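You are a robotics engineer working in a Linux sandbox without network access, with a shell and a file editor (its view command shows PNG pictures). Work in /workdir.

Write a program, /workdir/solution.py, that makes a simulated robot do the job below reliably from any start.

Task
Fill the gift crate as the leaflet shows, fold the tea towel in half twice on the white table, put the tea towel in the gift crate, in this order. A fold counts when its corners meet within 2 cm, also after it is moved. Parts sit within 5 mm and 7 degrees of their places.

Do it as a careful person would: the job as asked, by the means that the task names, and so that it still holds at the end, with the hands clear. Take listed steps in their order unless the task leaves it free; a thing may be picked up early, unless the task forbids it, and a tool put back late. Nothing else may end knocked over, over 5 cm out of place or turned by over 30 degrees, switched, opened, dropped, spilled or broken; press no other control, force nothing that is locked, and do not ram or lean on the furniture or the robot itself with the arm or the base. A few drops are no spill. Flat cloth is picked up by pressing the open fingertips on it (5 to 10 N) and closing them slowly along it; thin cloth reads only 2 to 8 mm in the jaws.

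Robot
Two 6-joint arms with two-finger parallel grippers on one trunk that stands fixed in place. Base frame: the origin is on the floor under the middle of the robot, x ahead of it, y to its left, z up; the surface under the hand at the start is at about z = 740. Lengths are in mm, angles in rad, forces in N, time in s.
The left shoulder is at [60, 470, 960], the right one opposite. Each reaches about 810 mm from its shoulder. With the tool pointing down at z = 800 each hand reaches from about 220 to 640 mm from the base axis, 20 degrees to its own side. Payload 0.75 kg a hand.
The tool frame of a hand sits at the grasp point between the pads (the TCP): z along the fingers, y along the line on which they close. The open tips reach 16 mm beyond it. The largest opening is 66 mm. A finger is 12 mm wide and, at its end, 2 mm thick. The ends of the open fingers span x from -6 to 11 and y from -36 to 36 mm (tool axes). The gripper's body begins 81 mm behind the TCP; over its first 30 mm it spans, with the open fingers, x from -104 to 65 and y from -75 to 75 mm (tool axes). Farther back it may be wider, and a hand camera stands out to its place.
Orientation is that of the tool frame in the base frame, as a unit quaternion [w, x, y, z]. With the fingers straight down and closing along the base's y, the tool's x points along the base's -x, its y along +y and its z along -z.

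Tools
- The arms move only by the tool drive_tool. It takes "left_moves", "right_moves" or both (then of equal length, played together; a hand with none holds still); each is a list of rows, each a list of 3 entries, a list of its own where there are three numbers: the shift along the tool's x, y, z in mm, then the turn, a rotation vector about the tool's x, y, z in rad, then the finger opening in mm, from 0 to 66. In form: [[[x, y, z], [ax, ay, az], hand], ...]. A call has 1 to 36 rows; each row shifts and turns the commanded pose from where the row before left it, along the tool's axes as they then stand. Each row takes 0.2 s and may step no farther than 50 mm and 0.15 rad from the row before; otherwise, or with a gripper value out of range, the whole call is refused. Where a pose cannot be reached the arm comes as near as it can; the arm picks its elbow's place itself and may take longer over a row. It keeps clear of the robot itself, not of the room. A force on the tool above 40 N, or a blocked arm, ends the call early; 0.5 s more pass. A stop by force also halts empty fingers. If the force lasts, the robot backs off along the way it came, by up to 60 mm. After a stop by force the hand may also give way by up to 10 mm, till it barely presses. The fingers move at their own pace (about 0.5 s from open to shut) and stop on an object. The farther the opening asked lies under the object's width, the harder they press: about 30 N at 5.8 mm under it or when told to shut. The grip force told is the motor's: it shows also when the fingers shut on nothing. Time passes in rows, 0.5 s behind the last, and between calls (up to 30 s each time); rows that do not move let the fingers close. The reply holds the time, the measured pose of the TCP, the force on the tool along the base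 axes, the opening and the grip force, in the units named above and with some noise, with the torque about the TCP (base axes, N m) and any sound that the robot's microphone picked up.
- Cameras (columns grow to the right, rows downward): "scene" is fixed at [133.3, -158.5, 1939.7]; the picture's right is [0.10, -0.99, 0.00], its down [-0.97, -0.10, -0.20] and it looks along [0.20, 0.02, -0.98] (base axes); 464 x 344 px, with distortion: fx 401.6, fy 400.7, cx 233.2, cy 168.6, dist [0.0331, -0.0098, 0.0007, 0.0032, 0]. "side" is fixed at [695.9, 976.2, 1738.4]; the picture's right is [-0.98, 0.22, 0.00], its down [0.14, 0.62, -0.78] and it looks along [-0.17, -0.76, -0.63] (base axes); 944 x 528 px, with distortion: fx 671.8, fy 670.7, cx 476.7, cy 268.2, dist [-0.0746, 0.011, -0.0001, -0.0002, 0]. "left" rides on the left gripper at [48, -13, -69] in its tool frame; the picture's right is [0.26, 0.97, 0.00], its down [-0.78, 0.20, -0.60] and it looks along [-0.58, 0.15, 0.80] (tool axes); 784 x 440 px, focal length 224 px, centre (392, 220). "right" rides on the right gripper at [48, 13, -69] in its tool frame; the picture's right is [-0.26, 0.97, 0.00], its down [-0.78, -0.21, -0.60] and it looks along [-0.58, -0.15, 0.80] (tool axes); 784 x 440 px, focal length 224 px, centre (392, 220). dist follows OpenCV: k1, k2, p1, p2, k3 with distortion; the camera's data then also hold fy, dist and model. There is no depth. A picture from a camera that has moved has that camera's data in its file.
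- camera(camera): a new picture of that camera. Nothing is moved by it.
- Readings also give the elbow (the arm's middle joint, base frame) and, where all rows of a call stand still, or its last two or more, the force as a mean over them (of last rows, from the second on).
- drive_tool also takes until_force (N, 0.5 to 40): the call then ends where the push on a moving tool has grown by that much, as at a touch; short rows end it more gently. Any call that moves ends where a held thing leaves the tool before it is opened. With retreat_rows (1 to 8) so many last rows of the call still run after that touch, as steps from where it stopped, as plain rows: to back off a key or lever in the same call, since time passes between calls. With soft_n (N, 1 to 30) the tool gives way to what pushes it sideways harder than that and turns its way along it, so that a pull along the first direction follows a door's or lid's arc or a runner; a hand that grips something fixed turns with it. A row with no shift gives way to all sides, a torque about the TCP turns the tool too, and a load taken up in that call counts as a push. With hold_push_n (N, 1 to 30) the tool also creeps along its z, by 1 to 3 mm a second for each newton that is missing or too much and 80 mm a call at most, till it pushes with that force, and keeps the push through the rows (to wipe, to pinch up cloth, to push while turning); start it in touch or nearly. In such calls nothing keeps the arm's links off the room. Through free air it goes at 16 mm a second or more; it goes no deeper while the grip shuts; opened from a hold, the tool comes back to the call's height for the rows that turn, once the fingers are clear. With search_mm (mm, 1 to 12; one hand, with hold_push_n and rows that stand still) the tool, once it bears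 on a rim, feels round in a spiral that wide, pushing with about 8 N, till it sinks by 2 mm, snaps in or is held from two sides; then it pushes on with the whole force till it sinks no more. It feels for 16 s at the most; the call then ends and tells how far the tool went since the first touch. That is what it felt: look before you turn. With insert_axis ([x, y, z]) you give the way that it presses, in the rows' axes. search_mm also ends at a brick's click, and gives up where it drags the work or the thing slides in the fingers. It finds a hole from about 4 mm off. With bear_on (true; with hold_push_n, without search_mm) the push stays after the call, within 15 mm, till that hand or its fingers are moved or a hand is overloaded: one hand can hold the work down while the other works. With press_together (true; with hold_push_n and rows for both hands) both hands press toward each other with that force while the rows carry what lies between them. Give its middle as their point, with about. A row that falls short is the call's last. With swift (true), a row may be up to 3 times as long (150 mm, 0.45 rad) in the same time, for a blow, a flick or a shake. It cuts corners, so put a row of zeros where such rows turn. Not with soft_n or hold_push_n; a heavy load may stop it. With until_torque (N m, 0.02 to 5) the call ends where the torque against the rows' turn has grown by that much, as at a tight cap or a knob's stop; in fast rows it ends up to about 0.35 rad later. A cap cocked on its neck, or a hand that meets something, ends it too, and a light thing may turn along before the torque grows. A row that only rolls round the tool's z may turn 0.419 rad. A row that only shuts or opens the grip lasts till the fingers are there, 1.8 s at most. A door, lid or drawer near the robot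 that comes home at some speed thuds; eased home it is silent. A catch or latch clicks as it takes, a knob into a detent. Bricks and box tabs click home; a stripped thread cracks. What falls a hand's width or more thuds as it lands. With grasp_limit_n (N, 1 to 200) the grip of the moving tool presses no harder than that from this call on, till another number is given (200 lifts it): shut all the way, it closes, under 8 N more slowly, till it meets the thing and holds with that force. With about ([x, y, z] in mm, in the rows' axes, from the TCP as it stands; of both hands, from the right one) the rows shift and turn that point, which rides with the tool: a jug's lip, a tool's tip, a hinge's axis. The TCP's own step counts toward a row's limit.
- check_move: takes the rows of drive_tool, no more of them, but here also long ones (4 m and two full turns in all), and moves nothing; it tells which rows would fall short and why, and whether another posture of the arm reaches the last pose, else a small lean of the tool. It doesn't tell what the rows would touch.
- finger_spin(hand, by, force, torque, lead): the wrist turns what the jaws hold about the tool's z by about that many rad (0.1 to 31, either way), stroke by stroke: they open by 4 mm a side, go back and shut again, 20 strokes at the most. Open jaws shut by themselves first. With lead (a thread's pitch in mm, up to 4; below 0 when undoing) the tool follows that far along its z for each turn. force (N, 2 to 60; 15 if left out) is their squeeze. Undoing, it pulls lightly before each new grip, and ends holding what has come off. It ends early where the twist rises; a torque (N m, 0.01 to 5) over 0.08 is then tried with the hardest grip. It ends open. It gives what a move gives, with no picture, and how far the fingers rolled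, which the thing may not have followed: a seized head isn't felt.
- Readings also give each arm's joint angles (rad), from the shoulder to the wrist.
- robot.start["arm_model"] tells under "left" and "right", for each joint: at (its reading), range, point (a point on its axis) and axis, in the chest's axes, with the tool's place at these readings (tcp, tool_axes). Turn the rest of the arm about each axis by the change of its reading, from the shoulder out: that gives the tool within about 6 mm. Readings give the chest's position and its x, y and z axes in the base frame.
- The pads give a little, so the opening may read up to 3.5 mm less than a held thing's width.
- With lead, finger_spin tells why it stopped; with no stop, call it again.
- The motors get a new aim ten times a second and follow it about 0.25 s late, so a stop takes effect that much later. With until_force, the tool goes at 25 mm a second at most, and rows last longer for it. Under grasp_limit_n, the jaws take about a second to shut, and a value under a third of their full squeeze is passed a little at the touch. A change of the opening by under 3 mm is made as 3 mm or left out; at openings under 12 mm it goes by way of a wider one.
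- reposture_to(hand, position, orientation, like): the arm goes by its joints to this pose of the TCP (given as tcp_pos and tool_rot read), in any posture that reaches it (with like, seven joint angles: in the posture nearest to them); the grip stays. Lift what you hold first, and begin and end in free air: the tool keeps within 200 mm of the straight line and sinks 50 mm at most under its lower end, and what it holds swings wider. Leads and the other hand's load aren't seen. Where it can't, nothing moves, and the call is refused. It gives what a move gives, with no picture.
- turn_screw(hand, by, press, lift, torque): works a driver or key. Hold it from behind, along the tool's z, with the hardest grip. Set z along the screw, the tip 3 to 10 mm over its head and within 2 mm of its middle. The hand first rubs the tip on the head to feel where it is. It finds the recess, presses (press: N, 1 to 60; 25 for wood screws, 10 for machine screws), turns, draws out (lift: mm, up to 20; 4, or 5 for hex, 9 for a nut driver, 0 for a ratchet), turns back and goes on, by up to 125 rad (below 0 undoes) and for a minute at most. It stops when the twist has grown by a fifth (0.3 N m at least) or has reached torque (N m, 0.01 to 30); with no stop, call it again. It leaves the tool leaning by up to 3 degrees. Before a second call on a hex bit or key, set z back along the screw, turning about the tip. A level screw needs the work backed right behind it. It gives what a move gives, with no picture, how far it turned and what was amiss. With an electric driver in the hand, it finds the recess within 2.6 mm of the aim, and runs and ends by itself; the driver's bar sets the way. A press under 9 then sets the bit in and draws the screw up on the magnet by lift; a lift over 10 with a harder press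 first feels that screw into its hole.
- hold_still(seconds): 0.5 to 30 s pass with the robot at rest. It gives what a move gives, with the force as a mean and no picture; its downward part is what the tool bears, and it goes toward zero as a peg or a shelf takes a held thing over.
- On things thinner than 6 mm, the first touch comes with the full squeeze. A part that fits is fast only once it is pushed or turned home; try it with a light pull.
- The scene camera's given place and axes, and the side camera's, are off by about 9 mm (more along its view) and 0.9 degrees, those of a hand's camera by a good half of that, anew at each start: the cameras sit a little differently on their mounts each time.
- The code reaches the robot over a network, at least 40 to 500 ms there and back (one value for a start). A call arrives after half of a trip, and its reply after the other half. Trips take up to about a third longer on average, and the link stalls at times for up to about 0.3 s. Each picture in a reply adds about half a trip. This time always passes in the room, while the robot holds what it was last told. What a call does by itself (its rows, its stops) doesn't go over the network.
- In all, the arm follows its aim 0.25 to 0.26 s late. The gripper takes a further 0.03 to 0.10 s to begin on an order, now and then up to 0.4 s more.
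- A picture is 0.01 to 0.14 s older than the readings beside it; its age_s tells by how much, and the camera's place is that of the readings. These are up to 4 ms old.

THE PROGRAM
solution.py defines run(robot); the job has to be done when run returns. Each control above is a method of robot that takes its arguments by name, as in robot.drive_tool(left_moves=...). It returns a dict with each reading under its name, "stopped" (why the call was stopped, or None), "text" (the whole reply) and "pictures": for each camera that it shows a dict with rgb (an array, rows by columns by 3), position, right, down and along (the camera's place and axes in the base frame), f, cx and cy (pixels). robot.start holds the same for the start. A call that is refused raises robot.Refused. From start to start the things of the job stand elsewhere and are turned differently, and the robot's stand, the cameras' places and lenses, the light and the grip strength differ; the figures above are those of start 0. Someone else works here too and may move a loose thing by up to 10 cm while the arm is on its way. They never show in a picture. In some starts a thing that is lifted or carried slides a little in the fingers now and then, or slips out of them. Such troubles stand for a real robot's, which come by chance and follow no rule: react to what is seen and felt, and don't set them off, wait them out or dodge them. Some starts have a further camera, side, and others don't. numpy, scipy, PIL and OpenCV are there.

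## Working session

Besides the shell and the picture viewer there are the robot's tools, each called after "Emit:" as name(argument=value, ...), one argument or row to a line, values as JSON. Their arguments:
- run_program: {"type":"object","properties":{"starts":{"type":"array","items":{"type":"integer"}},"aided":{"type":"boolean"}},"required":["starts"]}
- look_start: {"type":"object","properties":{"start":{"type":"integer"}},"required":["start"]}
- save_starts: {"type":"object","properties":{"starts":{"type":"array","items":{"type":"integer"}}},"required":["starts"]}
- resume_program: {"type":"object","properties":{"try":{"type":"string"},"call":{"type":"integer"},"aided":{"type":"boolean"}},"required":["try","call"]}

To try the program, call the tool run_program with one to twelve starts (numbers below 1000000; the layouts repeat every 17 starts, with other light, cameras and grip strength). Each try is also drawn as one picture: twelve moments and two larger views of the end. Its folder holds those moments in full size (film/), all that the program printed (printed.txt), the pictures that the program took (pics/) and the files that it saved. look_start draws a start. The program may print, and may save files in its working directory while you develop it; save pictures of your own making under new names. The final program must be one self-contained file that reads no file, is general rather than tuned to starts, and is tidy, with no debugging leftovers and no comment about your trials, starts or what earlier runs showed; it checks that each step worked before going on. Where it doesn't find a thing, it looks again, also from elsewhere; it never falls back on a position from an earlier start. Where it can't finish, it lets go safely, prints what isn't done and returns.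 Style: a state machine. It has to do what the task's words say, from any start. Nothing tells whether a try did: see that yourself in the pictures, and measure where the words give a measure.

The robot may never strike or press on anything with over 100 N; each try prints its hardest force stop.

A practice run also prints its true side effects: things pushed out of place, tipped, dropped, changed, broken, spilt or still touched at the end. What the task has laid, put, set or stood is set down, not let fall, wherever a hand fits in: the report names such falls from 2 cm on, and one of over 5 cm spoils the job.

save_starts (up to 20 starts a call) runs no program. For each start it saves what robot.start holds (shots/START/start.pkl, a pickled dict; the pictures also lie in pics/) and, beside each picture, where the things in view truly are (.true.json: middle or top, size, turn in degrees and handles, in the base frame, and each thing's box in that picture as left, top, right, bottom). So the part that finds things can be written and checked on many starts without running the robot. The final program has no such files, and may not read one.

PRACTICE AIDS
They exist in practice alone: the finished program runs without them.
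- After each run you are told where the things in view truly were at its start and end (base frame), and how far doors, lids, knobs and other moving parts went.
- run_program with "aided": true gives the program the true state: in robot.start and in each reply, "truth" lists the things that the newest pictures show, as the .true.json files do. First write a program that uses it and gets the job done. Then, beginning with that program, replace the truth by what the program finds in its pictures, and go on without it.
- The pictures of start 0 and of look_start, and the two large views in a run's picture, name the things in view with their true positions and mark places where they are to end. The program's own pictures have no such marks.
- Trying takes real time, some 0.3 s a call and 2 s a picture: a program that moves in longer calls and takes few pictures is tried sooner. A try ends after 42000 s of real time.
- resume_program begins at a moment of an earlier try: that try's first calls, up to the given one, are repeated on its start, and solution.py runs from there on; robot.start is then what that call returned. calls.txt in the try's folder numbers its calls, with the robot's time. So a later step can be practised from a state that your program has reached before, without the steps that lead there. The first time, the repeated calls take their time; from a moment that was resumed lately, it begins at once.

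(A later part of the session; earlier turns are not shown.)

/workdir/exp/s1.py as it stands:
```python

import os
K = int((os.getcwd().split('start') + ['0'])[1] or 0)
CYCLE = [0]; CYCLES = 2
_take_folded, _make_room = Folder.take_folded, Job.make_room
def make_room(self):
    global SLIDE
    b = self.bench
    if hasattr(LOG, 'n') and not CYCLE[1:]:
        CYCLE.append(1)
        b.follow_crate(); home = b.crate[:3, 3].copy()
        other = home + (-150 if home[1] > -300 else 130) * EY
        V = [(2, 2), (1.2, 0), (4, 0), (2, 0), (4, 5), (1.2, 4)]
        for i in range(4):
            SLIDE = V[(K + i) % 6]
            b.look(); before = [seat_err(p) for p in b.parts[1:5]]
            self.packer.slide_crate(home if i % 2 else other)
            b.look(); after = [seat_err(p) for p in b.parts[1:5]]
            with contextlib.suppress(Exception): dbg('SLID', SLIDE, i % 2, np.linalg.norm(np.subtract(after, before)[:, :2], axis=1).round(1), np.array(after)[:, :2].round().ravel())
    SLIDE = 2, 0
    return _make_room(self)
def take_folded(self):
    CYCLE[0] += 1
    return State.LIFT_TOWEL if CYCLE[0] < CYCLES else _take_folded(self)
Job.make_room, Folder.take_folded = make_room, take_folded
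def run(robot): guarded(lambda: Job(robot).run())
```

Emit:
run_program(
  starts=[150,151,152,153,154,155,156,157,158,159,160,161],
  aided=true,
)

```text
start 150: the program ran to its end; ended at 1144 s after 776 calls; force stops 0; side effects: none; picture: runs/051_start150/film.png
truly, at the start (base frame, mm): gift crate middle [438.0, -345.0, 760.0], turned -91.0 degrees; crate divider middle [473.0, 301.0, 767.0], turned -146.0 degrees; rhubarb sauce jar middle [656.0, -224.0, 768.0], turned -133.0 degrees; chia jam jar middle [421.0, -142.0, 768.0], turned -42.0 degrees; maple syrup jar middle [650.0, -388.0, 768.0], turned 104.0 degrees; chutney jar middle [541.0, -85.0, 768.0], turned -63.0 degrees; jam spoon middle [626.0, 259.0, 804.0], turned -87.0 degrees; syrup dipper middle [629.0, 203.0, 800.0], turned -87.0 degrees; tea towel middle [447.0, 62.0, 762.0], its own corners [[550.0, 89.0, 741.0], [457.0, 101.0, 741.0], [351.0, -19.0, 741.0], [388.0, 101.0, 753.0]], 18% lying open; white table top [580.0, -50.0, 740.0], turned 90.0 degrees; gift crate top [408.0, -344.0, 746.0], turned 89.0 degrees; slotted block middle [473.0, 301.0, 749.0], turned -56.0 degrees; spoon holder middle [627.0, 231.0, 760.0], turned -87.0 degrees; gift crate leaflet middle [786.0, 64.0, 873.0], turned -93.0 degrees
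truly, at the end (base frame, mm): gift crate middle [437.0, -342.0, 760.0], turned -89.0 degrees; crate divider middle [504.0, -341.0, 767.0], turned 91.0 degrees; rhubarb sauce jar middle [533.0, -273.0, 774.0], turned -160.0 degrees; chia jam jar middle [538.0, -327.0, 774.0], turned -14.0 degrees; maple syrup jar middle [538.0, -385.0, 774.0], turned 45.0 degrees; chutney jar middle [536.0, -441.0, 774.0], turned -66.0 degrees; jam spoon middle [524.0, -235.0, 798.0], turned -82.0 degrees; syrup dipper middle [547.0, -216.0, 785.0], turned 170.0 degrees; tea towel middle [412.0, -345.0, 751.0], its own corners [[485.0, -245.0, 755.0], [465.0, -247.0, 747.0], [463.0, -244.0, 748.0], [493.0, -243.0, 747.0]], 27% lying open; white table top [580.0, -50.0, 740.0], turned 90.0 degrees; gift crate top [406.0, -342.0, 746.0], turned 91.0 degrees
truly, parts that move: door lever turns from 0 (shut) to 40 (open) degrees: -0 at the start, -0 to -0 on the way, -0 at the end; light switch rocker turns from -7 (shut) to 7 (open) degrees: 7 at the start, 7 to 7 on the way, 7 at the end
began 20:14:08
The crate is filled, and the folded towel lies in it.
ended 21:19:13 real 3905 cpu 52 sim 1143.5

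start 151: the program ran to its end; ended at 2027 s after 1253 calls; force stops 0; side effects: none; picture: runs/051_start151/film.png
truly, at the start (base frame, mm): gift crate middle [460.0, -175.0, 760.0], turned 10.0 degrees; crate divider middle [419.0, 278.0, 767.0], turned -168.0 degrees; rhubarb sauce jar middle [474.0, -396.0, 768.0], turned 84.0 degrees; chia jam jar middle [582.0, 73.0, 768.0], turned 22.0 degrees; maple syrup jar middle [675.0, -240.0, 768.0], turned 95.0 degrees; chutney jar middle [740.0, -330.0, 768.0], turned 178.0 degrees; jam spoon middle [625.0, 390.0, 804.0], turned -74.0 degrees; syrup dipper middle [640.0, 336.0, 800.0], turned -74.0 degrees; tea towel middle [382.0, 111.0, 760.0], its own corners [[491.0, 130.0, 741.0], [413.0, 170.0, 741.0], [249.0, 55.0, 743.0], [339.0, 148.0, 767.0]], 20% lying open; white table top [530.0, 0.0, 740.0], turned 90.0 degrees; gift crate top [465.0, -204.0, 746.0], turned -170.0 degrees
truly, at the end (base frame, mm): gift crate middle [473.0, -176.0, 760.0], turned 8.0 degrees; crate divider middle [464.0, -109.0, 767.0], turned 8.0 degrees; rhubarb sauce jar middle [394.0, -84.0, 774.0], turned 160.0 degrees; chia jam jar middle [447.0, -80.0, 774.0], turned 104.0 degrees; maple syrup jar middle [500.0, -71.0, 774.0], turned 74.0 degrees; chutney jar middle [551.0, -62.0, 774.0], turned -142.0 degrees; jam spoon middle [355.0, -108.0, 798.0], turned -175.0 degrees; syrup dipper middle [284.0, -56.0, 747.0], turned -120.0 degrees; tea towel middle [498.0, -209.0, 753.0], its own corners [[401.0, -125.0, 747.0], [406.0, -139.0, 749.0], [407.0, -139.0, 747.0], [420.0, -148.0, 770.0]], 25% lying open; white table top [530.0, 0.0, 740.0], turned 90.0 degrees; gift crate top [478.0,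 -206.0, 746.0], turned -172.0 degrees
truly, parts that move: door lever turns from 0 (shut) to 40 (open) degrees: -0 at the start, -0 to -0 on the way, -0 at the end; light switch rocker turns from -7 (shut) to 7 (open) degrees: 7 at the start, 7 to 7 on the way, 7 at the end
began 20:14:26
The crate is filled, and the folded towel lies in it.
ended 22:12:52 real 7107 cpu 76 sim 2027.3

start 152: the program ran to its end; ended at 1541 s after 762 calls; force stops 0; side effects: none; picture: runs/051_start152/film.png
truly, at the start (base frame, mm): gift crate middle [399.0, -280.0, 760.0], turned -91.0 degrees; crate divider middle [413.0, 238.0, 767.0], turned 169.0 degrees; rhubarb sauce jar middle [678.0, -324.0, 768.0], turned -147.0 degrees; chia jam jar middle [488.0, -91.0, 768.0], turned -76.0 degrees; maple syrup jar middle [634.0, -453.0, 768.0], turned 78.0 degrees; chutney jar middle [558.0, 30.0, 768.0], turned -152.0 degrees; jam spoon middle [597.0, 303.0, 804.0], turned -107.0 degrees; syrup dipper middle [580.0, 249.0, 800.0], turned -107.0 degrees; tea towel middle [389.0, 57.0, 763.0], its own corners [[494.0, 74.0, 741.0], [394.0, 99.0, 741.0], [276.0, -8.0, 741.0], [339.0, 91.0, 774.0]], 17% lying open; white table top [530.0, -50.0, 740.0], turned 90.0 degrees; gift crate top [368.0, -280.0, 746.0], turned 89.0 degrees; slotted block middle [413.0, 238.0, 749.0], turned -101.0 degrees; gift crate leaflet middle [725.0, -52.0, 873.0], turned -88.0 degrees; spoon holder middle [588.0, 276.0, 760.0], turned -107.0 degrees
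truly, at the end (base frame, mm): gift crate middle [413.0, -267.0, 760.0], turned -89.0 degrees; crate divider middle [480.0, -267.0, 767.0], turned 91.0 degrees; rhubarb sauce jar middle [505.0, -196.0, 774.0], turned -170.0 degrees; chia jam jar middle [509.0, -251.0, 774.0], turned -74.0 degrees; maple syrup jar middle [512.0, -306.0, 774.0], turned 126.0 degrees; chutney jar middle [510.0, -368.0, 774.0], turned -79.0 degrees; jam spoon middle [497.0, -156.0, 798.0], turned -80.0 degrees; syrup dipper middle [528.0, -156.0, 795.0], turned 29.0 degrees; tea towel middle [398.0, -275.0, 752.0], its own corners [[446.0, -169.0, 747.0], [454.0, -180.0, 760.0], [472.0, -165.0, 749.0], [450.0, -169.0, 749.0]], 26% lying open; white table top [530.0, -50.0, 740.0], turned 90.0 degrees; gift crate top [382.0, -267.0, 746.0], turned 91.0 degrees
truly, parts that move: door lever turns from 0 (shut) to 40 (open) degrees: -0 at the start, -0 to -0 on the way, -0 at the end; light switch rocker turns from -7 (shut) to 7 (open) degrees: 7 at the start, 7 to 7 on the way, 7 at the end
began 20:14:27
The crate is filled, and the folded towel lies in it.
ended 21:28:17 real 4430 cpu 53 sim 1540.6

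start 153: the program ran to its end; ended at 1365 s after 868 calls; force stops 0; side effects: none; picture: runs/051_start153/film.png
truly, at the start (base frame, mm): gift crate middle [435.0, -477.0, 760.0], turned 89.0 degrees; crate divider middle [405.0, 265.0, 767.0], turned -156.0 degrees; rhubarb sauce jar middle [480.0, -222.0, 768.0], turned 139.0 degrees; chia jam jar middle [489.0, -75.0, 768.0], turned 174.0 degrees; maple syrup jar middle [676.0, -356.0, 768.0], turned -68.0 degrees; chutney jar middle [568.0, -186.0, 768.0], turned 53.0 degrees; jam spoon middle [516.0, 164.0, 804.0], turned -68.0 degrees; syrup dipper middle [537.0, 112.0, 800.0], turned -68.0 degrees; tea towel middle [377.0, 31.0, 761.0], its own corners [[489.0, 39.0, 741.0], [388.0, 41.0, 741.0], [265.0, -34.0, 741.0], [336.0, 56.0, 791.0]], 18% lying open; white table top [530.0, -100.0, 740.0], turned 90.0 degrees; gift crate top [465.0, -477.0, 746.0], turned -91.0 degrees; slotted block middle [405.0, 265.0, 749.0], turned -66.0 degrees
truly, at the end (base frame, mm): gift crate middle [439.0, -481.0, 760.0], turned 89.0 degrees; crate divider middle [372.0, -479.0, 767.0], turned 89.0 degrees; rhubarb sauce jar middle [342.0, -550.0, 774.0], turned 112.0 degrees; chia jam jar middle [341.0, -489.0, 774.0], turned -8.0 degrees; maple syrup jar middle [344.0, -435.0, 774.0], turned 111.0 degrees; chutney jar middle [349.0, -377.0, 774.0], turned -28.0 degrees; jam spoon middle [348.0, -587.0, 798.0], turned 86.0 degrees; syrup dipper middle [319.0, -587.0, 795.0], turned -125.0 degrees; tea towel middle [482.0, -474.0, 752.0], its own corners [[544.0, -363.0, 752.0], [526.0, -366.0, 751.0], [521.0, -362.0, 747.0], [549.0, -386.0, 765.0]], 26% lying open; white table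 top [530.0, -100.0, 740.0], turned 90.0 degrees; gift crate top [470.0, -482.0, 746.0], turned -91.0 degrees
truly, parts that move: door lever turns from 0 (shut) to 40 (open) degrees: -0 at the start, -0 to -0 on the way, -0 at the end
began 20:14:07
The crate is filled, and the folded towel lies in it.
ended 21:20:25 real 3979 cpu 61 sim 1365.2

start 154: the program ran to its end; ended at 1337 s after 795 calls; force stops 0; side effects: none; picture: runs/051_start154/film.png
truly, at the start (base frame, mm): gift crate middle [430.0, -234.0, 760.0], turned -93.0 degrees; crate divider middle [413.0, 341.0, 767.0], turned 147.0 degrees; rhubarb sauce jar middle [650.0, -194.0, 768.0], turned 50.0 degrees; chia jam jar middle [554.0, 75.0, 768.0], turned -130.0 degrees; maple syrup jar middle [668.0, -302.0, 768.0], turned 9.0 degrees; chutney jar middle [508.0, -42.0, 768.0], turned -11.0 degrees; jam spoon middle [599.0, 354.0, 804.0], turned -104.0 degrees; syrup dipper middle [586.0, 300.0, 800.0], turned -104.0 degrees; tea towel middle [451.0, 190.0, 760.0], its own corners [[561.0, 199.0, 741.0], [486.0, 246.0, 741.0], [322.0, 133.0, 741.0], [404.0, 228.0, 762.0]], 18% lying open; white table top [580.0, 50.0, 740.0], turned 90.0 degrees; gift crate top [400.0, -233.0, 746.0], turned 87.0 degrees; slotted block middle [413.0, 341.0, 749.0], turned -123.0 degrees
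truly, at the end (base frame, mm): gift crate middle [434.0, -240.0, 760.0], turned -94.0 degrees; crate divider middle [501.0, -246.0, 767.0], turned -94.0 degrees; rhubarb sauce jar middle [532.0, -177.0, 774.0], turned 38.0 degrees; chia jam jar middle [532.0, -231.0, 774.0], turned -55.0 degrees; maple syrup jar middle [529.0, -288.0, 774.0], turned 37.0 degrees; chutney jar middle [526.0, -347.0, 774.0], turned -31.0 degrees; jam spoon middle [528.0, -138.0, 798.0], turned -82.0 degrees; syrup dipper middle [555.0, -141.0, 795.0], turned 136.0 degrees; tea towel middle [413.0, -242.0, 752.0], its own corners [[467.0, -137.0, 750.0], [487.0, -138.0, 750.0], [486.0, -145.0, 756.0], [471.0, -142.0, 748.0]], 27% lying open; white table top [580.0, 50.0, 740.0], turned 90.0 degrees; gift crate top [404.0, -238.0, 746.0], turned 86.0 degrees; slotted block middle [413.0, 341.0, 749.0], turned -123.0 degrees
began 20:14:07
The crate is filled, and the folded towel lies in it.
ended 21:20:35 real 3988 cpu 52 sim 1336.5

start 155: the program ran to its end; ended at 1973 s after 1231 calls; force stops 0; side effects: none; picture: runs/051_start155/film.png
truly, at the start (base frame, mm): gift crate middle [435.0, -332.0, 760.0], turned -92.0 degrees; crate divider middle [410.0, 299.0, 767.0], turned 166.0 degrees; rhubarb sauce jar middle [612.0, -161.0, 768.0], turned -90.0 degrees; chia jam jar middle [381.0, -137.0, 768.0], turned 86.0 degrees; maple syrup jar middle [727.0, -328.0, 768.0], turned -139.0 degrees; chutney jar middle [628.0, -305.0, 768.0], turned 34.0 degrees; jam spoon middle [595.0, 250.0, 804.0], turned -78.0 degrees; syrup dipper middle [607.0, 195.0, 800.0], turned -78.0 degrees; tea towel middle [454.0, 45.0, 759.0], its own corners [[575.0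, 42.0, 741.0], [488.0, 91.0, 741.0], [310.0, -2.0, 742.0], [419.0, 27.0, 758.0]], 20% lying open; white table top [580.0, -50.0, 740.0], turned 90.0 degrees; gift crate top [405.0, -331.0, 746.0], turned 88.0 degrees; slotted block middle [410.0, 299.0, 749.0], turned -104.0 degrees; spoon holder middle [601.0, 223.0, 760.0], turned -78.0 degrees
truly, at the end (base frame, mm): gift crate middle [425.0, -339.0, 760.0], turned -93.0 degrees; crate divider middle [492.0, -342.0, 767.0], turned 87.0 degrees; rhubarb sauce jar middle [521.0, -272.0, 774.0], turned -117.0 degrees; chia jam jar middle [523.0, -327.0, 774.0], turned 119.0 degrees; maple syrup jar middle [521.0, -386.0, 774.0], turned -95.0 degrees; chutney jar middle [520.0, -445.0, 774.0], turned -30.0 degrees; jam spoon middle [516.0, -234.0, 798.0], turned -94.0 degrees; syrup dipper middle [547.0, -238.0, 795.0], turned 90.0 degrees; tea towel middle [419.0, -340.0, 754.0], its own corners [[460.0, -230.0, 760.0], [482.0, -257.0, 764.0], [479.0, -242.0, 769.0], [463.0, -238.0, 750.0]], 23% lying open; white table top [580.0, -50.0, 740.0], turned 90.0 degrees; gift crate top [394.0, -337.0, 746.0], turned 87.0 degrees
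truly, parts that move: light switch rocker turns from -7 (shut) to 7 (open) degrees: 7 at the start, 7 to 7 on the way, 7 at the end
began 20:14:26
The crate is filled, and the folded towel lies in it.
ended 22:06:58 real 6752 cpu 80 sim 1972.8

start 156: the program ran to its end; ended at 1432 s after 984 calls; force stops 0; side effects: none; picture: runs/051_start156/film.png
truly, at the start (base frame, mm): gift crate middle [482.0, -356.0, 760.0], turned -179.0 degrees; crate divider middle [405.0, 380.0, 767.0], turned -158.0 degrees; rhubarb sauce jar middle [506.0, -117.0, 768.0], turned 51.0 degrees; chia jam jar middle [358.0, -37.0, 768.0], turned -5.0 degrees; maple syrup jar middle [689.0, -253.0, 768.0], turned -65.0 degrees; chutney jar middle [554.0, 69.0, 768.0], turned 144.0 degrees; jam spoon middle [693.0, 426.0, 804.0], turned -64.0 degrees; syrup dipper middle [717.0, 376.0, 800.0], turned -64.0 degrees; tea towel middle [418.0, 170.0, 759.0], its own corners [[531.0, 177.0, 741.0], [452.0, 222.0, 741.0], [290.0, 106.0, 741.0], [380.0, 194.0, 776.0]], 19% lying open; white table top [580.0, 50.0, 740.0], turned 90.0 degrees; gift crate top [482.0, -325.0, 746.0], turned 1.0 degrees; slotted block middle [405.0, 380.0, 749.0], turned -68.0 degrees
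truly, at the end (base frame, mm): gift crate middle [487.0, -351.0, 760.0], turned -179.0 degrees; crate divider middle [489.0, -419.0, 767.0], turned 1.0 degrees; rhubarb sauce jar middle [554.0, -451.0, 774.0], turned 99.0 degrees; chia jam jar middle [502.0, -452.0, 774.0], turned -105.0 degrees; maple syrup jar middle [451.0, -454.0, 774.0], turned -124.0 degrees; chutney jar middle [396.0, -453.0, 774.0], turned 175.0 degrees; jam spoon middle [598.0, -435.0, 798.0], turned 171.0 degrees; syrup dipper middle [597.0, -461.0, 795.0], turned -131.0 degrees; tea towel middle [496.0, -313.0, 752.0], its own corners [[415.0, -234.0, 777.0], [419.0, -234.0, 748.0], [414.0, -233.0, 749.0], [438.0, -227.0, 785.0]], 26% lying open; white table top [580.0, 50.0, 740.0], turned 90.0 degrees; gift crate top [486.0, -321.0, 746.0], turned 1.0 degrees; slotted block middle [405.0, 380.0, 749.0], turned -68.0 degrees
truly, parts that move: door lever turns from 0 (shut) to 40 (open) degrees: -0 at the start, -0 to -0 on the way, -0 at the end; light switch rocker turns from -7 (shut) to 7 (open) degrees: 7 at the start, 7 to 7 on the way, 7 at the end
began 20:14:24
The crate is filled, and the folded towel lies in it.
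ended 21:29:38 real 4514 cpu 69 sim 1432.2

start 157: the program ran to its end; ended at 1513 s after 983 calls; force stops 0; side effects: none; picture: runs/051_start157/film.png
truly, at the start (base frame, mm): gift crate middle [423.0, -270.0, 760.0], turned 93.0 degrees; crate divider middle [379.0, 354.0, 767.0], turned -173.0 degrees; rhubarb sauce jar middle [657.0, -268.0, 768.0], turned 170.0 degrees; chia jam jar middle [476.0, 32.0, 768.0], turned 152.0 degrees; maple syrup jar middle [675.0, -358.0, 768.0], turned -171.0 degrees; chutney jar middle [425.0, -54.0, 768.0], turned -148.0 degrees; jam spoon middle [593.0, 372.0, 804.0], turned -85.0 degrees; syrup dipper middle [598.0, 316.0, 800.0], turned -85.0 degrees; tea towel middle [384.0, 94.0, 760.0], its own corners [[495.0, 97.0, 741.0], [427.0, 143.0, 741.0], [238.0, 52.0, 741.0], [362.0, 95.0, 777.0]], 20% lying open; white table top [530.0, 0.0, 740.0], turned 90.0 degrees; gift crate top [453.0, -268.0, 746.0], turned -87.0 degrees; slotted block middle [379.0, 354.0, 749.0], turned -83.0 degrees; gift crate leaflet middle [722.0, 34.0, 873.0], turned -96.0 degrees; spoon holder middle [595.0, 344.0, 760.0], turned -85.0 degrees
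truly, at the end (base frame, mm): gift crate middle [433.0, -260.0, 760.0], turned 91.0 degrees; crate divider middle [366.0, -261.0, 767.0], turned 91.0 degrees; rhubarb sauce jar middle [342.0, -333.0, 774.0], turned -23.0 degrees; chia jam jar middle [337.0, -278.0, 774.0], turned 92.0 degrees; maple syrup jar middle [334.0, -221.0, 774.0], turned 147.0 degrees; chutney jar middle [337.0, -159.0, 774.0], turned 125.0 degrees; jam spoon middle [350.0, -367.0, 798.0], turned -73.0 degrees; syrup dipper middle [320.0, -371.0, 794.0], turned 31.0 degrees; tea towel middle [472.0, -268.0, 752.0], its own corners [[533.0, -152.0, 757.0], [507.0, -156.0, 750.0], [499.0, -156.0, 747.0], [529.0, -177.0, 752.0]], 27% lying open; white table top [530.0, 0.0, 740.0], turned 90.0 degrees; gift crate top [464.0, -259.0, 746.0], turned -89.0 degrees; slotted block middle [378.0, 355.0, 749.0], turned -83.0 degrees
truly, parts that move: door lever turns from 0 (shut) to 40 (open) degrees: -0 at the start, -0 to -0 on the way, -0 at the end
began 20:14:08
The crate is filled, and the folded towel lies in it.
ended 21:38:11 real 5043 cpu 65 sim 1512.4

start 158: the program ran to its end; ended at 488 s after 419 calls; force stops 0; side effects: none; picture: runs/051_start158/film.png
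truly, at the start (base frame, mm): gift crate middle [410.0, -189.0, 760.0], turned -174.0 degrees; crate divider middle [413.0, 340.0, 767.0], turned 162.0 degrees; rhubarb sauce jar middle [644.0, -204.0, 768.0], turned -77.0 degrees; chia jam jar middle [721.0, -287.0, 768.0], turned 22.0 degrees; maple syrup jar middle [610.0, -400.0, 768.0], turned -83.0 degrees; chutney jar middle [584.0, 22.0, 768.0], turned -155.0 degrees; jam spoon middle [602.0, 280.0, 804.0], turned -116.0 degrees; syrup dipper middle [578.0, 229.0, 800.0], turned -116.0 degrees; tea towel middle [422.0, 99.0, 762.0], its own corners [[524.0, 104.0, 741.0], [450.0, 150.0, 741.0], [302.0, 38.0, 741.0], [391.0, 142.0, 779.0]], 17% lying open; white table top [530.0, 0.0, 740.0], turned 90.0 degrees; gift crate top [407.0, -159.0, 746.0], turned 6.0 degrees; slotted block middle [413.0, 340.0, 749.0], turned -108.0 degrees; spoon holder middle [590.0, 255.0, 760.0], turned -116.0 degrees; gift crate leaflet middle [739.0, 75.0, 873.0], turned -90.0 degrees
truly, at the end (base frame, mm): gift crate middle [410.0, -188.0, 760.0], turned -174.0 degrees; crate divider middle [416.0, -249.0, 767.0], turned 9.0 degrees; rhubarb sauce jar middle [644.0, -204.0, 768.0], turned -77.0 degrees; chia jam jar middle [721.0, -287.0, 768.0], turned 22.0 degrees; maple syrup jar middle [610.0, -400.0, 768.0], turned -83.0 degrees; chutney jar middle [584.0, 22.0, 768.0], turned -155.0 degrees; jam spoon middle [602.0, 280.0, 804.0], turned -116.0 degrees; syrup dipper middle [578.0, 229.0, 800.0], turned -116.0 degrees; tea towel middle [422.0, 99.0, 762.0], its own corners [[524.0, 104.0, 741.0], [450.0, 150.0, 741.0], [302.0, 38.0, 741.0], [391.0, 142.0, 779.0]], 17% lying open; white table top [530.0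, 0.0, 740.0], turned 90.0 degrees; gift crate top [408.0, -158.0, 746.0], turned 6.0 degrees; slotted block middle [413.0, 339.0, 749.0], turned -109.0 degrees
truly, parts that move: light switch rocker turns from -7 (shut) to 7 (open) degrees: 7 at the start, 7 to 7 on the way, 7 at the end; door lever turns from 0 (shut) to 40 (open) degrees: -0 at the start, -0 to -0 on the way, -0 at the end
began 20:14:07
Stopped, because in step PICK no hand can take it. Not done: the divider is not in its place; the red jar is not in its place; the purple jar is not in its place; the yellow jar is not in its place; the green jar is not in its place; the spoon is not in its place; the dipper is not in its place; the towel is not folded and in the crate.
ended 20:24:13 real 606 cpu 63 sim 487.8

start 159: the program ran to its end; ended at 2138 s after 1345 calls; force stops 0; side effects: none; picture: runs/051_start159/film.png
truly, at the start (base frame, mm): gift crate middle [618.0, -385.0, 760.0], turned -56.0 degrees; crate divider middle [406.0, 348.0, 767.0], turned 161.0 degrees; rhubarb sauce jar middle [390.0, -142.0, 768.0], turned -9.0 degrees; chia jam jar middle [606.0, 75.0, 768.0], turned -43.0 degrees; maple syrup jar middle [626.0, -142.0, 768.0], turned -131.0 degrees; chutney jar middle [513.0, -124.0, 768.0], turned 68.0 degrees; jam spoon middle [646.0, 442.0, 804.0], turned -105.0 degrees; syrup dipper middle [632.0, 388.0, 800.0], turned -105.0 degrees; tea towel middle [456.0, 157.0, 759.0], its own corners [[571.0, 124.0, 741.0], [517.0, 190.0, 741.0], [313.0, 144.0, 741.0], [440.0, 207.0, 782.0]], 19% lying open; white table top [580.0, 50.0, 740.0], turned 90.0 degrees; gift crate top [592.0, -402.0, 746.0], turned 124.0 degrees; slotted block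 middle [406.0, 348.0, 749.0], turned -109.0 degrees
truly, at the end (base frame, mm): gift crate middle [619.0, -370.0, 760.0], turned -63.0 degrees; crate divider middle [679.0, -340.0, 767.0], turned 117.0 degrees; rhubarb sauce jar middle [676.0, -267.0, 774.0], turned 30.0 degrees; chia jam jar middle [697.0, -316.0, 774.0], turned -152.0 degrees; maple syrup jar middle [722.0, -366.0, 774.0], turned 133.0 degrees; chutney jar middle [746.0, -417.0, 774.0], turned 59.0 degrees; jam spoon middle [646.0, -237.0, 798.0], turned 109.0 degrees; syrup dipper middle [672.0, -224.0, 795.0], turned 175.0 degrees; tea towel middle [608.0, -382.0, 752.0], its own corners [[604.0, -264.0, 747.0], [603.0, -265.0, 767.0], [619.0, -255.0, 747.0], [609.0, -269.0, 748.0]], 26% lying open; white table top [580.0, 50.0, 740.0], turned 90.0 degrees; gift crate top [592.0, -384.0, 746.0], turned 117.0 degrees; slotted block middle [406.0, 348.0, 749.0], turned -109.0 degrees
truly, parts that move: door lever turns from 0 (shut) to 40 (open) degrees: -0 at the start, -0 to -0 on the way, -0 at the end
began 20:14:08
The crate is filled, and the folded towel lies in it.
ended 22:06:35 real 6747 cpu 77 sim 2137.7

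start 160: the program ran to its end; ended at 1826 s after 1038 calls; force stops 0; side effects: none; picture: runs/051_start160/film.png
truly, at the start (base frame, mm): gift crate middle [444.0, -220.0, 760.0], turned -6.0 degrees; crate divider middle [461.0, 216.0, 767.0], turned -171.0 degrees; rhubarb sauce jar middle [719.0, -279.0, 768.0], turned 163.0 degrees; chia jam jar middle [432.0, -439.0, 768.0], turned 117.0 degrees; maple syrup jar middle [667.0, -420.0, 768.0], turned 120.0 degrees; chutney jar middle [631.0, -338.0, 768.0], turned -93.0 degrees; jam spoon middle [619.0, 353.0, 804.0], turned -76.0 degrees; syrup dipper middle [633.0, 298.0, 800.0], turned -76.0 degrees; tea towel middle [434.0, 32.0, 760.0], its own corners [[557.0, 34.0, 741.0], [475.0, 75.0, 741.0], [309.0, -28.0, 741.0], [418.0, 63.0, 786.0]], 19% lying open; white table top [580.0, -50.0, 740.0], turned 90.0 degrees; gift crate top [440.0, -250.0, 746.0], turned 174.0 degrees; slotted block middle [461.0, 216.0, 749.0], turned -81.0 degrees
truly, at the end (base frame, mm): gift crate middle [439.0, -233.0, 760.0], turned -5.0 degrees; crate divider middle [444.0, -166.0, 767.0], turned -5.0 degrees; rhubarb sauce jar middle [378.0, -128.0, 774.0], turned -137.0 degrees; chia jam jar middle [435.0, -130.0, 774.0], turned 59.0 degrees; maple syrup jar middle [486.0, -140.0, 774.0], turned 155.0 degrees; chutney jar middle [541.0, -144.0, 774.0], turned -60.0 degrees; jam spoon middle [339.0, -138.0, 798.0], turned 152.0 degrees; syrup dipper middle [341.0, -110.0, 795.0], turned 167.0 degrees; tea towel middle [456.0, -281.0, 757.0], its own corners [[352.0, -226.0, 747.0], [373.0, -219.0, 747.0], [368.0, -239.0, 748.0], [355.0, -204.0, 747.0]], 23% lying open; white table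 top [580.0, -50.0, 740.0], turned 90.0 degrees; gift crate top [436.0, -264.0, 746.0], turned 175.0 degrees
truly, parts that move: door lever turns from 0 (shut) to 40 (open) degrees: -0 at the start, -0 to -0 on the way, -0 at the end
began 20:14:24
The crate is filled, and the folded towel lies in it.
ended 21:54:38 real 6014 cpu 65 sim 1825.5

start 161: the program ran to its end; ended at 1530 s after 830 calls; force stops 0; side effects: none; picture: runs/051_start161/film.png
truly, at the start (base frame, mm): gift crate middle [439.0, -323.0, 760.0], turned -102.0 degrees; crate divider middle [429.0, 268.0, 767.0], turned -168.0 degrees; rhubarb sauce jar middle [585.0, -69.0, 768.0], turned -98.0 degrees; chia jam jar middle [735.0, -275.0, 768.0], turned -9.0 degrees; maple syrup jar middle [658.0, -400.0, 768.0], turned -178.0 degrees; chutney jar middle [446.0, -74.0, 768.0], turned 105.0 degrees; jam spoon middle [613.0, 380.0, 804.0], turned -100.0 degrees; syrup dipper middle [603.0, 325.0, 800.0], turned -100.0 degrees; tea towel middle [423.0, 112.0, 761.0], its own corners [[527.0, 140.0, 741.0], [464.0, 181.0, 741.0], [304.0, 34.0, 741.0], [395.0, 124.0, 776.0]], 19% lying open; white table top [530.0, 0.0, 740.0], turned 90.0 degrees; gift crate top [410.0, -317.0, 746.0], turned 78.0 degrees; slotted block middle [429.0, 268.0, 749.0], turned -78.0 degrees; gift crate leaflet middle [734.0, 36.0, 873.0], turned -90.0 degrees; spoon holder middle [608.0, 352.0, 760.0], turned -100.0 degrees
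truly, at the end (base frame, mm): gift crate middle [431.0, -330.0, 760.0], turned -100.0 degrees; crate divider middle [498.0, -341.0, 767.0], turned 80.0 degrees; rhubarb sauce jar middle [535.0, -276.0, 774.0], turned -127.0 degrees; chia jam jar middle [527.0, -331.0, 774.0], turned 107.0 degrees; maple syrup jar middle [522.0, -387.0, 774.0], turned -142.0 degrees; chutney jar middle [514.0, -448.0, 774.0], turned 5.0 degrees; jam spoon middle [537.0, -240.0, 798.0], turned -97.0 degrees; syrup dipper middle [563.0, -246.0, 795.0], turned 12.0 degrees; tea towel middle [413.0, -324.0, 752.0], its own corners [[483.0, -231.0, 747.0], [480.0, -232.0, 770.0], [505.0, -231.0, 747.0], [485.0, -235.0, 748.0]], 26% lying open; white table top [530.0, 0.0, 740.0], turned 90.0 degrees; gift crate top [401.0, -325.0, 746.0], turned 80.0 degrees
truly, parts that move: door lever turns from 0 (shut) to 40 (open) degrees: -0 at the start, -0 to -0 on the way, -0 at the end
began 20:14:26
The crate is filled, and the folded towel lies in it.
ended 21:34:22 real 4796 cpu 55 sim 1529.9
```

```bash
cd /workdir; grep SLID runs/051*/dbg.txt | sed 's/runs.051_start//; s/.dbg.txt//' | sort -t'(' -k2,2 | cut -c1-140
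```

```text
157:[304 415s] SLID (1.2, 0) 0 [0.  1.3 3.6 8.5] [ 1. -1.  2.  2.  4. -0.  6. -6.]
161:[308 530s] SLID (1.2, 0) 0 [0.8 0.7 0.8 0.3] [-2. -4.  1. -1.  2.  1.  7.  2.]
151:[321 446s] SLID (1.2, 0) 0 [0.8 1.7 1.  5.3] [ 1. -0. -0. -1. -1.  2. -4.  5.]
155:[327 461s] SLID (1.2, 0) 0 [1.  0.5 0.7 2.8] [-2. -2.  0.  2.  2.  1.  6.  2.]
154:[359 546s] SLID (1.2, 0) 1 [0.5 0.6 0.4 1.1] [-4. -6. -3. -2. -1.  0.  1.  3.]
150:[306 397s] SLID (1.2, 0) 1 [0.5 0.6 0.7 0.5] [ 0. -1. -0.  3.  2.  2.  3.  0.]
160:[343 546s] SLID (1.2, 0) 1 [1.2 1.1 2.5 4.8] [ 1.  2.  2. -0.  1.  0.  0. -0.]
156:[404 511s] SLID (1.2, 0) 1 [1.8 0.7 0.4 1.6] [ 2.  1. -1.  1. -2.  2. -2.  1.]
155:[297 392s] SLID (1.2, 4) 0 [0.4 0.4 0.5 1.1] [-0. -1. -0.  2.  0.  1.  2.  2.]
161:[278 452s] SLID (1.2, 4) 0 [1.  0.8 0.9 4.6] [ 0. -2.  1. -1.  3.  2.  6.  3.]
159:[451 611s] SLID (1.2, 4) 0 [1.3 0.3 0.4 1.4] [ 2. -2.  0. -4.  1. -5.  3. -6.]
153:[433 623s] SLID (1.2, 4) 0 [1.3 1.3 1.3 0.4] [-3. -2.  2. -1.  2. -2.  6. -6.]
160:[313 470s] SLID (1.2, 4) 1 [1.1 1.6 0.3 2.2] [ 1.  3.  2.  2. -1.  3. -1.  3.]
154:[328 468s] SLID (1.2, 4) 1 [1.8 1.6 0.9 1.6] [-3. -5. -4. -0. -1.  0. -0.  4.]
152:[341 630s] SLID (1.2, 4) 1 [2.  0.8 0.9 3. ] [-2. -7. -2. -2. -2.  0.  4. -1.]
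157:[332 469s] SLID (2, 0) 0 [0.5 0.4 2.7 4. ] [-4. -5. -3. -1. -2. -0.  4. -3.]
159:[422 549s] SLID (2, 0) 0 [1.7 3.8 5.9 7.9] [ 2. -1.  0. -3.  2. -4.  3. -5.]
151:[350 500s] SLID (2, 0) 0 [3.6 1.4 1.  0.9] [ 1.  2. -0.  0. -1.  2. -3.  4.]
153:[404 562s] SLID (2, 0) 0 [4.5 2.2 1.  0. ] [-4. -3. -1. -1.  1.  0. -0.  0.]
150:[333 446s] SLID (2, 0) 1 [0.5 0.5 0.4 1.6] [ 0. -1.  0.  3.  4.  2.  4. -1.]
152:[311 550s] SLID (2, 0) 1 [0.9 0.8 0.4 1.8] [-3. -6. -2. -2. -2.  0.  2. -1.]
156:[431 560s] SLID (2, 0) 1 [2.2 1.8 1.4 2.6] [ 2.  3.  0.  3. -4.  4. -3.  2.]
160:[328 503s] SLID (2, 2) 0 [0.8 0.9 0.9 1.8] [ 2.  3.  2.  1. -1.  2. -3.  4.]
154:[343 500s] SLID (2, 2) 0 [0.9 0.7 0.6 1.6] [-4. -6. -3. -1. -1. -0.  0.  3.]
150:[290 359s] SLID (2, 2) 0 [1.3 0.6 0.7 2.7] [ 0. -1. -0.  3.  3.  2.  3. -0.]
156:[389 473s] SLID (2, 2) 0 [2.2 0.7 1.4 2.7] [ 2.  2. -1.  1. -2.  1. -2.  2.]
159:[465 639s] SLID (2, 2) 1 [0.8 0.4 0.8 1.5] [ 2. -1.  0. -5.  2. -5.  3. -7.]
153:[447 651s] SLID (2, 2) 1 [1.2 1.3 1.8 1.3] [-3. -3.  4. -1.  3. -3.  6. -7.]
155:[311 420s] SLID (2, 2) 1 [2.4 0.5 1.5 0.8] [-1. -3. -0.  2.  2.  1.  3.  2.]
161:[292 485s] SLID (2, 2) 1 [3.6 0.4 0.9 1.6] [-3. -3.  1. -0.  2.  1.  7.  2.]
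150:[319 418s] SLID (4, 0) 0 [0.3 0.3 1.3 0.4] [ 0. -1. -0.  3.  3.  2.  3. -0.]
156:[417 532s] SLID (4, 0) 0 [4.4 3.9 2.7 3.7] [ 4.  4.  0.  4. -2.  4. -3.  4.]
152:[296 511s] SLID (4, 0) 0 [5.8 3.6 1.5 0.7] [-4. -6. -2. -2. -2.  1.  0.  1.]
161:[321 555s] SLID (4, 0) 1 [1.5 5.1 2.4 1.1] [-2. -5. -2. -5.  0.  0.  6.  3.]
151:[335 469s] SLID (4, 0) 1 [2.2 1.  1.  0. ] [-1. -1. -1. -1. -2.  2. -4.  5.]
155:[340 482s] SLID (4, 0) 1 [3.7 4.9 1.7 1.5] [-4. -5. -4. -0.  1.  1.  5.  3.]
157:[318 439s] SLID (4, 0) 1 [6.4 5.9 8.  7.1] [-4. -5. -3. -1. -4.  1.  1. -1.]
152:[325 580s] SLID (4, 5) 0 [1.  0.8 0.9 1.8] [-4. -6. -2. -1. -3.  1.  1.  1.]
160:[297 426s] SLID (4, 5) 0 [3.4 2.1 3.2 4.8] [ 1.  2.  0.  1. -1.  3. -2.  5.]
154:[312 421s] SLID (4, 5) 0 [7.9 8.1 4.4 2.7] [-4. -7. -4. -2. -2.  0. -1.  3.]
157:[346 493s] SLID (4, 5) 1 [0.9 0.8 0.5 0.8] [-4. -6. -3. -2. -2.  0.  4. -4.]
159:[435 571s] SLID (4, 5) 1 [0.9 1.  1.  1.3] [ 3. -1. -0. -4.  1. -5.  3. -7.]
151:[364 523s] SLID (4, 5) 1 [1.5 1.  0.  0.9] [-0.  1. -0. -1. -1.  2. -4.  5.]
153:[417 583s] SLID (4, 5) 1 [2.4 4.3 3.2 8.9] [-2. -2.  4. -1.  3. -2.  6. -6.]
```

```bash
cd /workdir; grep "TROUBLE\|Traceback" runs/051*/dbg.txt | sed 's/runs.051_start//; s/.dbg.txt//' | cut -c1-130
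```

```text
151:[946 1508s] TROUBLE TAKE_DIAGONAL the fingers do not catch it
151:[1009 1613s] TROUBLE TAKE_DIAGONAL it has left the fingers
153:[64 83s] TROUBLE PLACE one end has missed its slot
153:[88 118s] TROUBLE PLACE one end has missed its slot
153:[112 152s] TROUBLE PLACE one end has missed its slot
153:[133 184s] TROUBLE PLACE one end has missed its slot
153:[157 218s] TROUBLE PLACE one end has missed its slot
153:[642 988s] TROUBLE TAKE_DIAGONAL the hands cannot get there
154:[76 106s] TROUBLE PICK it is not where it was
155:[532 818s] TROUBLE SPREAD it does not lie flat
155:[909 1437s] TROUBLE TAKE_DIAGONAL the fingers do not catch it
156:[63 76s] TROUBLE PLACE one end has missed its slot
156:[698 974s] TROUBLE TAKE_EDGE it has left the fingers
156:[756 1069s] TROUBLE TAKE_DIAGONAL it has left the fingers
157:[152 199s] TROUBLE PICK it is not where it was
157:[670 997s] TROUBLE TAKE_DIAGONAL the fingers do not catch it
157:[710 1067s] TROUBLE TAKE_DIAGONAL it has left the fingers
158:[64 76s] TROUBLE PLACE one end has missed its slot
158:[113 138s] TROUBLE PICK it is not where it was
158:[189 228s] TROUBLE PICK the fingers missed it
158:[205 243s] TROUBLE PICK no hand can take it
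158:[300 355s] TROUBLE PICK the fingers missed it
158:[316 371s] TROUBLE PICK no hand can take it
158:[332 387s] TROUBLE PICK no hand can take it
158:[415 484s] TROUBLE PICK no hand can take it
159:[63 82s] TROUBLE PLACE one end has missed its slot
159:[123 163s] TROUBLE PLACE it does not go in
159:[1017 1578s] TROUBLE SPREAD it does not lie flat
160:[559 955s] TROUBLE TAKE_DIAGONAL the fingers do not catch it
160:[802 1387s] TROUBLE TAKE_EDGE it does not lie flat
161:[586 1060s] TROUBLE TAKE_DIAGONAL it has left the fingers
```

```bash
cd /workdir; for r in runs/051*; do echo "== ${r##*start}"; grep "FOLDED\|STOWED\|  lifted \[.*, .*\]" $r/dbg.txt | awk '/lifted/{w=$4" "$5;next} {print $0, w}' | sed -E 's/\[ *-?[0-9]+\. +-?[0-9]+\. +-?[0-9]+\. *\] ?//g' | cut -c1-130; done
```

```text
== 150
[436 611s] FOLDED [207. 303.] left (2, 4, 1) right (1, 5, 3) [2.2, 1.9]
[497 709s] FOLDED [153. 210.] L2 (5, -2, 0) L3 (23, -4, 5) L4 (13, -13, 20) max 27 [3.0, 4.4]
[504 722s] == TAKE_FOLDED [3.0, 4.4]
[677 991s] FOLDED [211. 307.] left (-4, 1, 4) right (-7, 11, 1) [2.2, 1.9]
[734 1086s] FOLDED [165. 213.] L2 (-5, 8, 1) L3 (22, 17, 0) L4 (21, 4, 5) max 28 [2.6, 2.6]
[741 1099s] == TAKE_FOLDED [2.6, 2.6]
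[768 1135s] STOWED L2 (-2, 3, 1) L3 (28, 4, 0) L4 (20, 2, 8) max 30 [2.6, 2.6]
== 151
[741 1194s] FOLDED [216. 312.] left (25, -9, 2) right (-21, 29, 3) [2.0, 2.0]
[796 1288s] FOLDED [182. 207.] left (-3, -25, -4) right (142, 160, 31) [2.0, 3.0]
[803 1301s] == TAKE_FOLDED [2.0, 3.0]
[1131 1819s] FOLDED [207. 301.] left (2, 1, 5) right (10, 8, 21) [2.3, 2.0]
[1197 1926s] FOLDED [168. 213.] L2 (1, -2, 2) L3 (27, -2, 0) L4 (2, -9, 26) max 36 [4.3, 4.6]
[1204 1939s] == TAKE_FOLDED [4.3, 4.6]
[1231 1981s] STOWED L2 (-1, 0, 2) L3 (-7, 14, 0) L4 (12, -9, 23) max 37 [4.3, 4.6]
== 152
[448 876s] FOLDED [209. 301.] left (-8, 1, 2) right (-4, 5, 0) [2.1, 1.9]
[502 991s] FOLDED [168. 215.] L2 (-1, 9, 1) L3 (10, 24, 15) L4 (2, 16, 14) max 30 [3.9, 4.3]
[509 1008s] == TAKE_FOLDED [3.9, 4.3]
[647 1296s] FOLDED [198. 306.] left (-5, -4, 7) right (13, -4, 2) [0.0, 2.0]
[707 1424s] FOLDED [171. 205.] L2 (-3, 7, 2) L3 (24, 11, 0) L4 (4, 1, 13) max 27 [2.8, 3.9]
[714 1441s] == TAKE_FOLDED [2.8, 3.9]
[742 1496s] STOWED L2 (4, 0, 2) L3 (26, 4, 2) L4 (9, -11, 13) max 26 [2.8, 3.9]
== 153
[551 835s] FOLDED [212. 303.] left (1, 3, 1) right (2, 2, 3) [1.9, 2.2]
[613 936s] FOLDED [161. 216.] L2 (3, -2, 1) L3 (19, 1, 7) L4 (-5, -2, 20) max 27 [4.3, 10.3]
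[620 947s] == TAKE_FOLDED [4.3, 10.3]
[769 1212s] FOLDED [214. 308.] left (2, 3, 3) right (-23, 18, -11) [1.9, 2.2]
[825 1306s] FOLDED [160. 213.] L2 (2, -3, 2) L3 (17, -3, 9) L4 (24, -26, 22) max 41 [2.7, 4.1]
[832 1318s] == TAKE_FOLDED [2.7, 4.1]
[860 1356s] STOWED L2 (5, -4, 4) L3 (23, -1, 5) L4 (28, -24, 18) max 41 [2.7, 4.1]
== 154
[481 770s] FOLDED [216. 306.] left (-3, -4, 1) right (8, -3, 2) [2.1, 1.6]
[536 874s] FOLDED [163. 217.] L2 (-4, 2, 1) L3 (20, -1, 14) L4 (12, 4, 5) max 27 [3.1, 3.9]
[543 888s] == TAKE_FOLDED [3.1, 3.9]
[685 1134s] FOLDED [207. 302.] left (18, -3, -3) right (-3, 8, 0) [2.1, 2.1]
[740 1237s] FOLDED [164. 212.] L2 (-7, 7, 2) L3 (14, 9, 3) L4 (3, 4, 17) max 21 [2.9, 4.4]
[747 1251s] == TAKE_FOLDED [2.9, 4.4]
[775 1296s] STOWED L2 (-4, 5, 3) L3 (16, 5, 2) L4 (16, -3, 9) max 22 [2.9, 4.4]
== 155
[719 1135s] FOLDED [205. 301.] left (-2, -6, 1) right (0, 9, 5) [2.1, 2.0]
[777 1238s] FOLDED [159. 214.] L2 (-2, 0, 2) L3 (7, -6, 11) L4 (-16, -22, 24) max 36 [2.9, 3.1]
[784 1251s] == TAKE_FOLDED [2.9, 3.1]
[1125 1800s] FOLDED [198. 303.] left (11, 3, -4) right (10, 3, 3) [2.1, 2.0]
[1189 1916s] FOLDED [162. 202.] L2 (2, -13, -4) L3 (27, -12, 7) L4 (23, -1, 9) max 30 [4.2, 2.9]
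[1196 1929s] == TAKE_FOLDED [4.2, 2.9]
[1223 1964s] STOWED L2 (-3, 8, 10) L3 (19, -19, 14) L4 (16, -4, 19) max 35 [4.2, 2.9]
== 156
[523 714s] FOLDED [209. 306.] left (-13, -3, 0) right (11, 0, 4) [2.0, 1.9]
[579 810s] FOLDED [164. 215.] L2 (0, 11, 0) L3 (22, 15, -1) L4 (2, 17, 3) max 26 [2.6, 4.8]
[586 823s] == TAKE_FOLDED [2.6, 4.8]
[874 1268s] FOLDED [211. 305.] left (-8, -2, 1) right (14, -2, -3) [2.0, 2.0]
[942 1372s] FOLDED [167. 210.] L2 (-1, 7, 2) L3 (31, -18, -1) L4 (-6, -2, 30) max 50 [2.7, 3.9]
[949 1384s] == TAKE_FOLDED [2.7, 3.9]
[976 1422s] STOWED L2 (-5, 1, 1) L3 (19, 7, 37) L4 (-4, 0, 29) max 43 [2.7, 3.9]
== 157
[462 695s] FOLDED [214. 304.] left (-4, 5, 2) right (-8, 4, 2) [2.1, 2.1]
[526 794s] FOLDED [166. 215.] L2 (3, 4, 2) L3 (32, 13, 0) L4 (10, 6, 18) max 34 [3.4, 4.4]
[533 804s] == TAKE_FOLDED [3.4, 4.4]
[875 1333s] FOLDED [211. 309.] left (-1, 11, 5) right (-20, 7, -9) [2.1, 2.1]
[929 1426s] FOLDED [166. 212.] L2 (8, 3, 3) L3 (29, 4, 10) L4 (26, -21, 7) max 34 [2.9, 4.2]
[936 1438s] == TAKE_FOLDED [2.9, 4.2]
[963 1474s] STOWED L2 (9, 0, 3) L3 (35, 3, 10) L4 (31, -22, 5) max 38 [2.9, 4.2]
== 158
== 159
[573 825s] FOLDED [213. 303.] left (-1, 7, 3) right (-7, 5, 2) [2.0, 1.9]
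[635 932s] FOLDED [164. 212.] L2 (4, 7, 1) L3 (34, 16, 0) L4 (28, 10, 5) max 37 [3.2, 4.0]
[642 945s] == TAKE_FOLDED [3.2, 4.0]
[1235 1963s] FOLDED [213. 306.] left (9, 5, 1) right (-9, 9, 8) [1.9, 1.9]
[1303 2077s] FOLDED [163. 222.] L2 (1, -3, 2) L3 (16, 4, 0) L4 (-5, 6, 14) max 25 [2.8, 3.6]
[1310 2090s] == TAKE_FOLDED [2.8, 3.6]
[1337 2127s] STOWED L2 (5, -5, 1) L3 (15, 9, 0) L4 (-1, -1, 20) max 27 [2.8, 3.6]
== 160
[450 764s] FOLDED [207. 305.] left (10, 1, 2) right (-8, 3, 5) [2.1, 2.0]
[510 869s] FOLDED [165. 212.] L2 (-8, 21, -1) L3 (30, 4, -1) L4 (7, 6, 12) max 41 [2.8, 4.1]
[517 881s] == TAKE_FOLDED [2.8, 4.1]
[920 1606s] FOLDED [207. 307.] left (-16, -5, -4) right (-3, 4, 9) [2.1, 2.0]
[981 1717s] FOLDED [161. 211.] L2 (-8, 18, -2) L3 (25, 10, -2) L4 (13, -1, 1) max 33 [4.3, 3.6]
[988 1729s] == TAKE_FOLDED [4.3, 3.6]
[1017 1780s] STOWED L2 (-4, -19, 1) L3 (-18, 15, 0) L4 (-21, -8, 0) max 36 [4.3, 3.6]
== 161
[429 775s] FOLDED [212. 301.] left (-1, 2, 2) right (-2, 2, 3) [2.3, 2.1]
[496 902s] FOLDED [167. 215.] L2 (2, 1, 1) L3 (30, 7, 5) L4 (24, 4, 10) max 31 [4.2, 6.5]
[503 917s] == TAKE_FOLDED [4.2, 6.5]
[716 1315s] FOLDED [213. 306.] left (5, 4, 2) right (-6, 6, 3) [2.3, 2.1]
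[777 1434s] FOLDED [167. 215.] L2 (5, -3, 1) L3 (23, 7, 0) L4 (-3, -3, 24) max 36 [3.2, 9.3]
[784 1449s] == TAKE_FOLDED [3.2, 9.3]
[810 1493s] STOWED L2 (2, -4, 1) L3 (22, 0, 0) L4 (-3, 0, 23) max 33 [3.2, 9.3]
```

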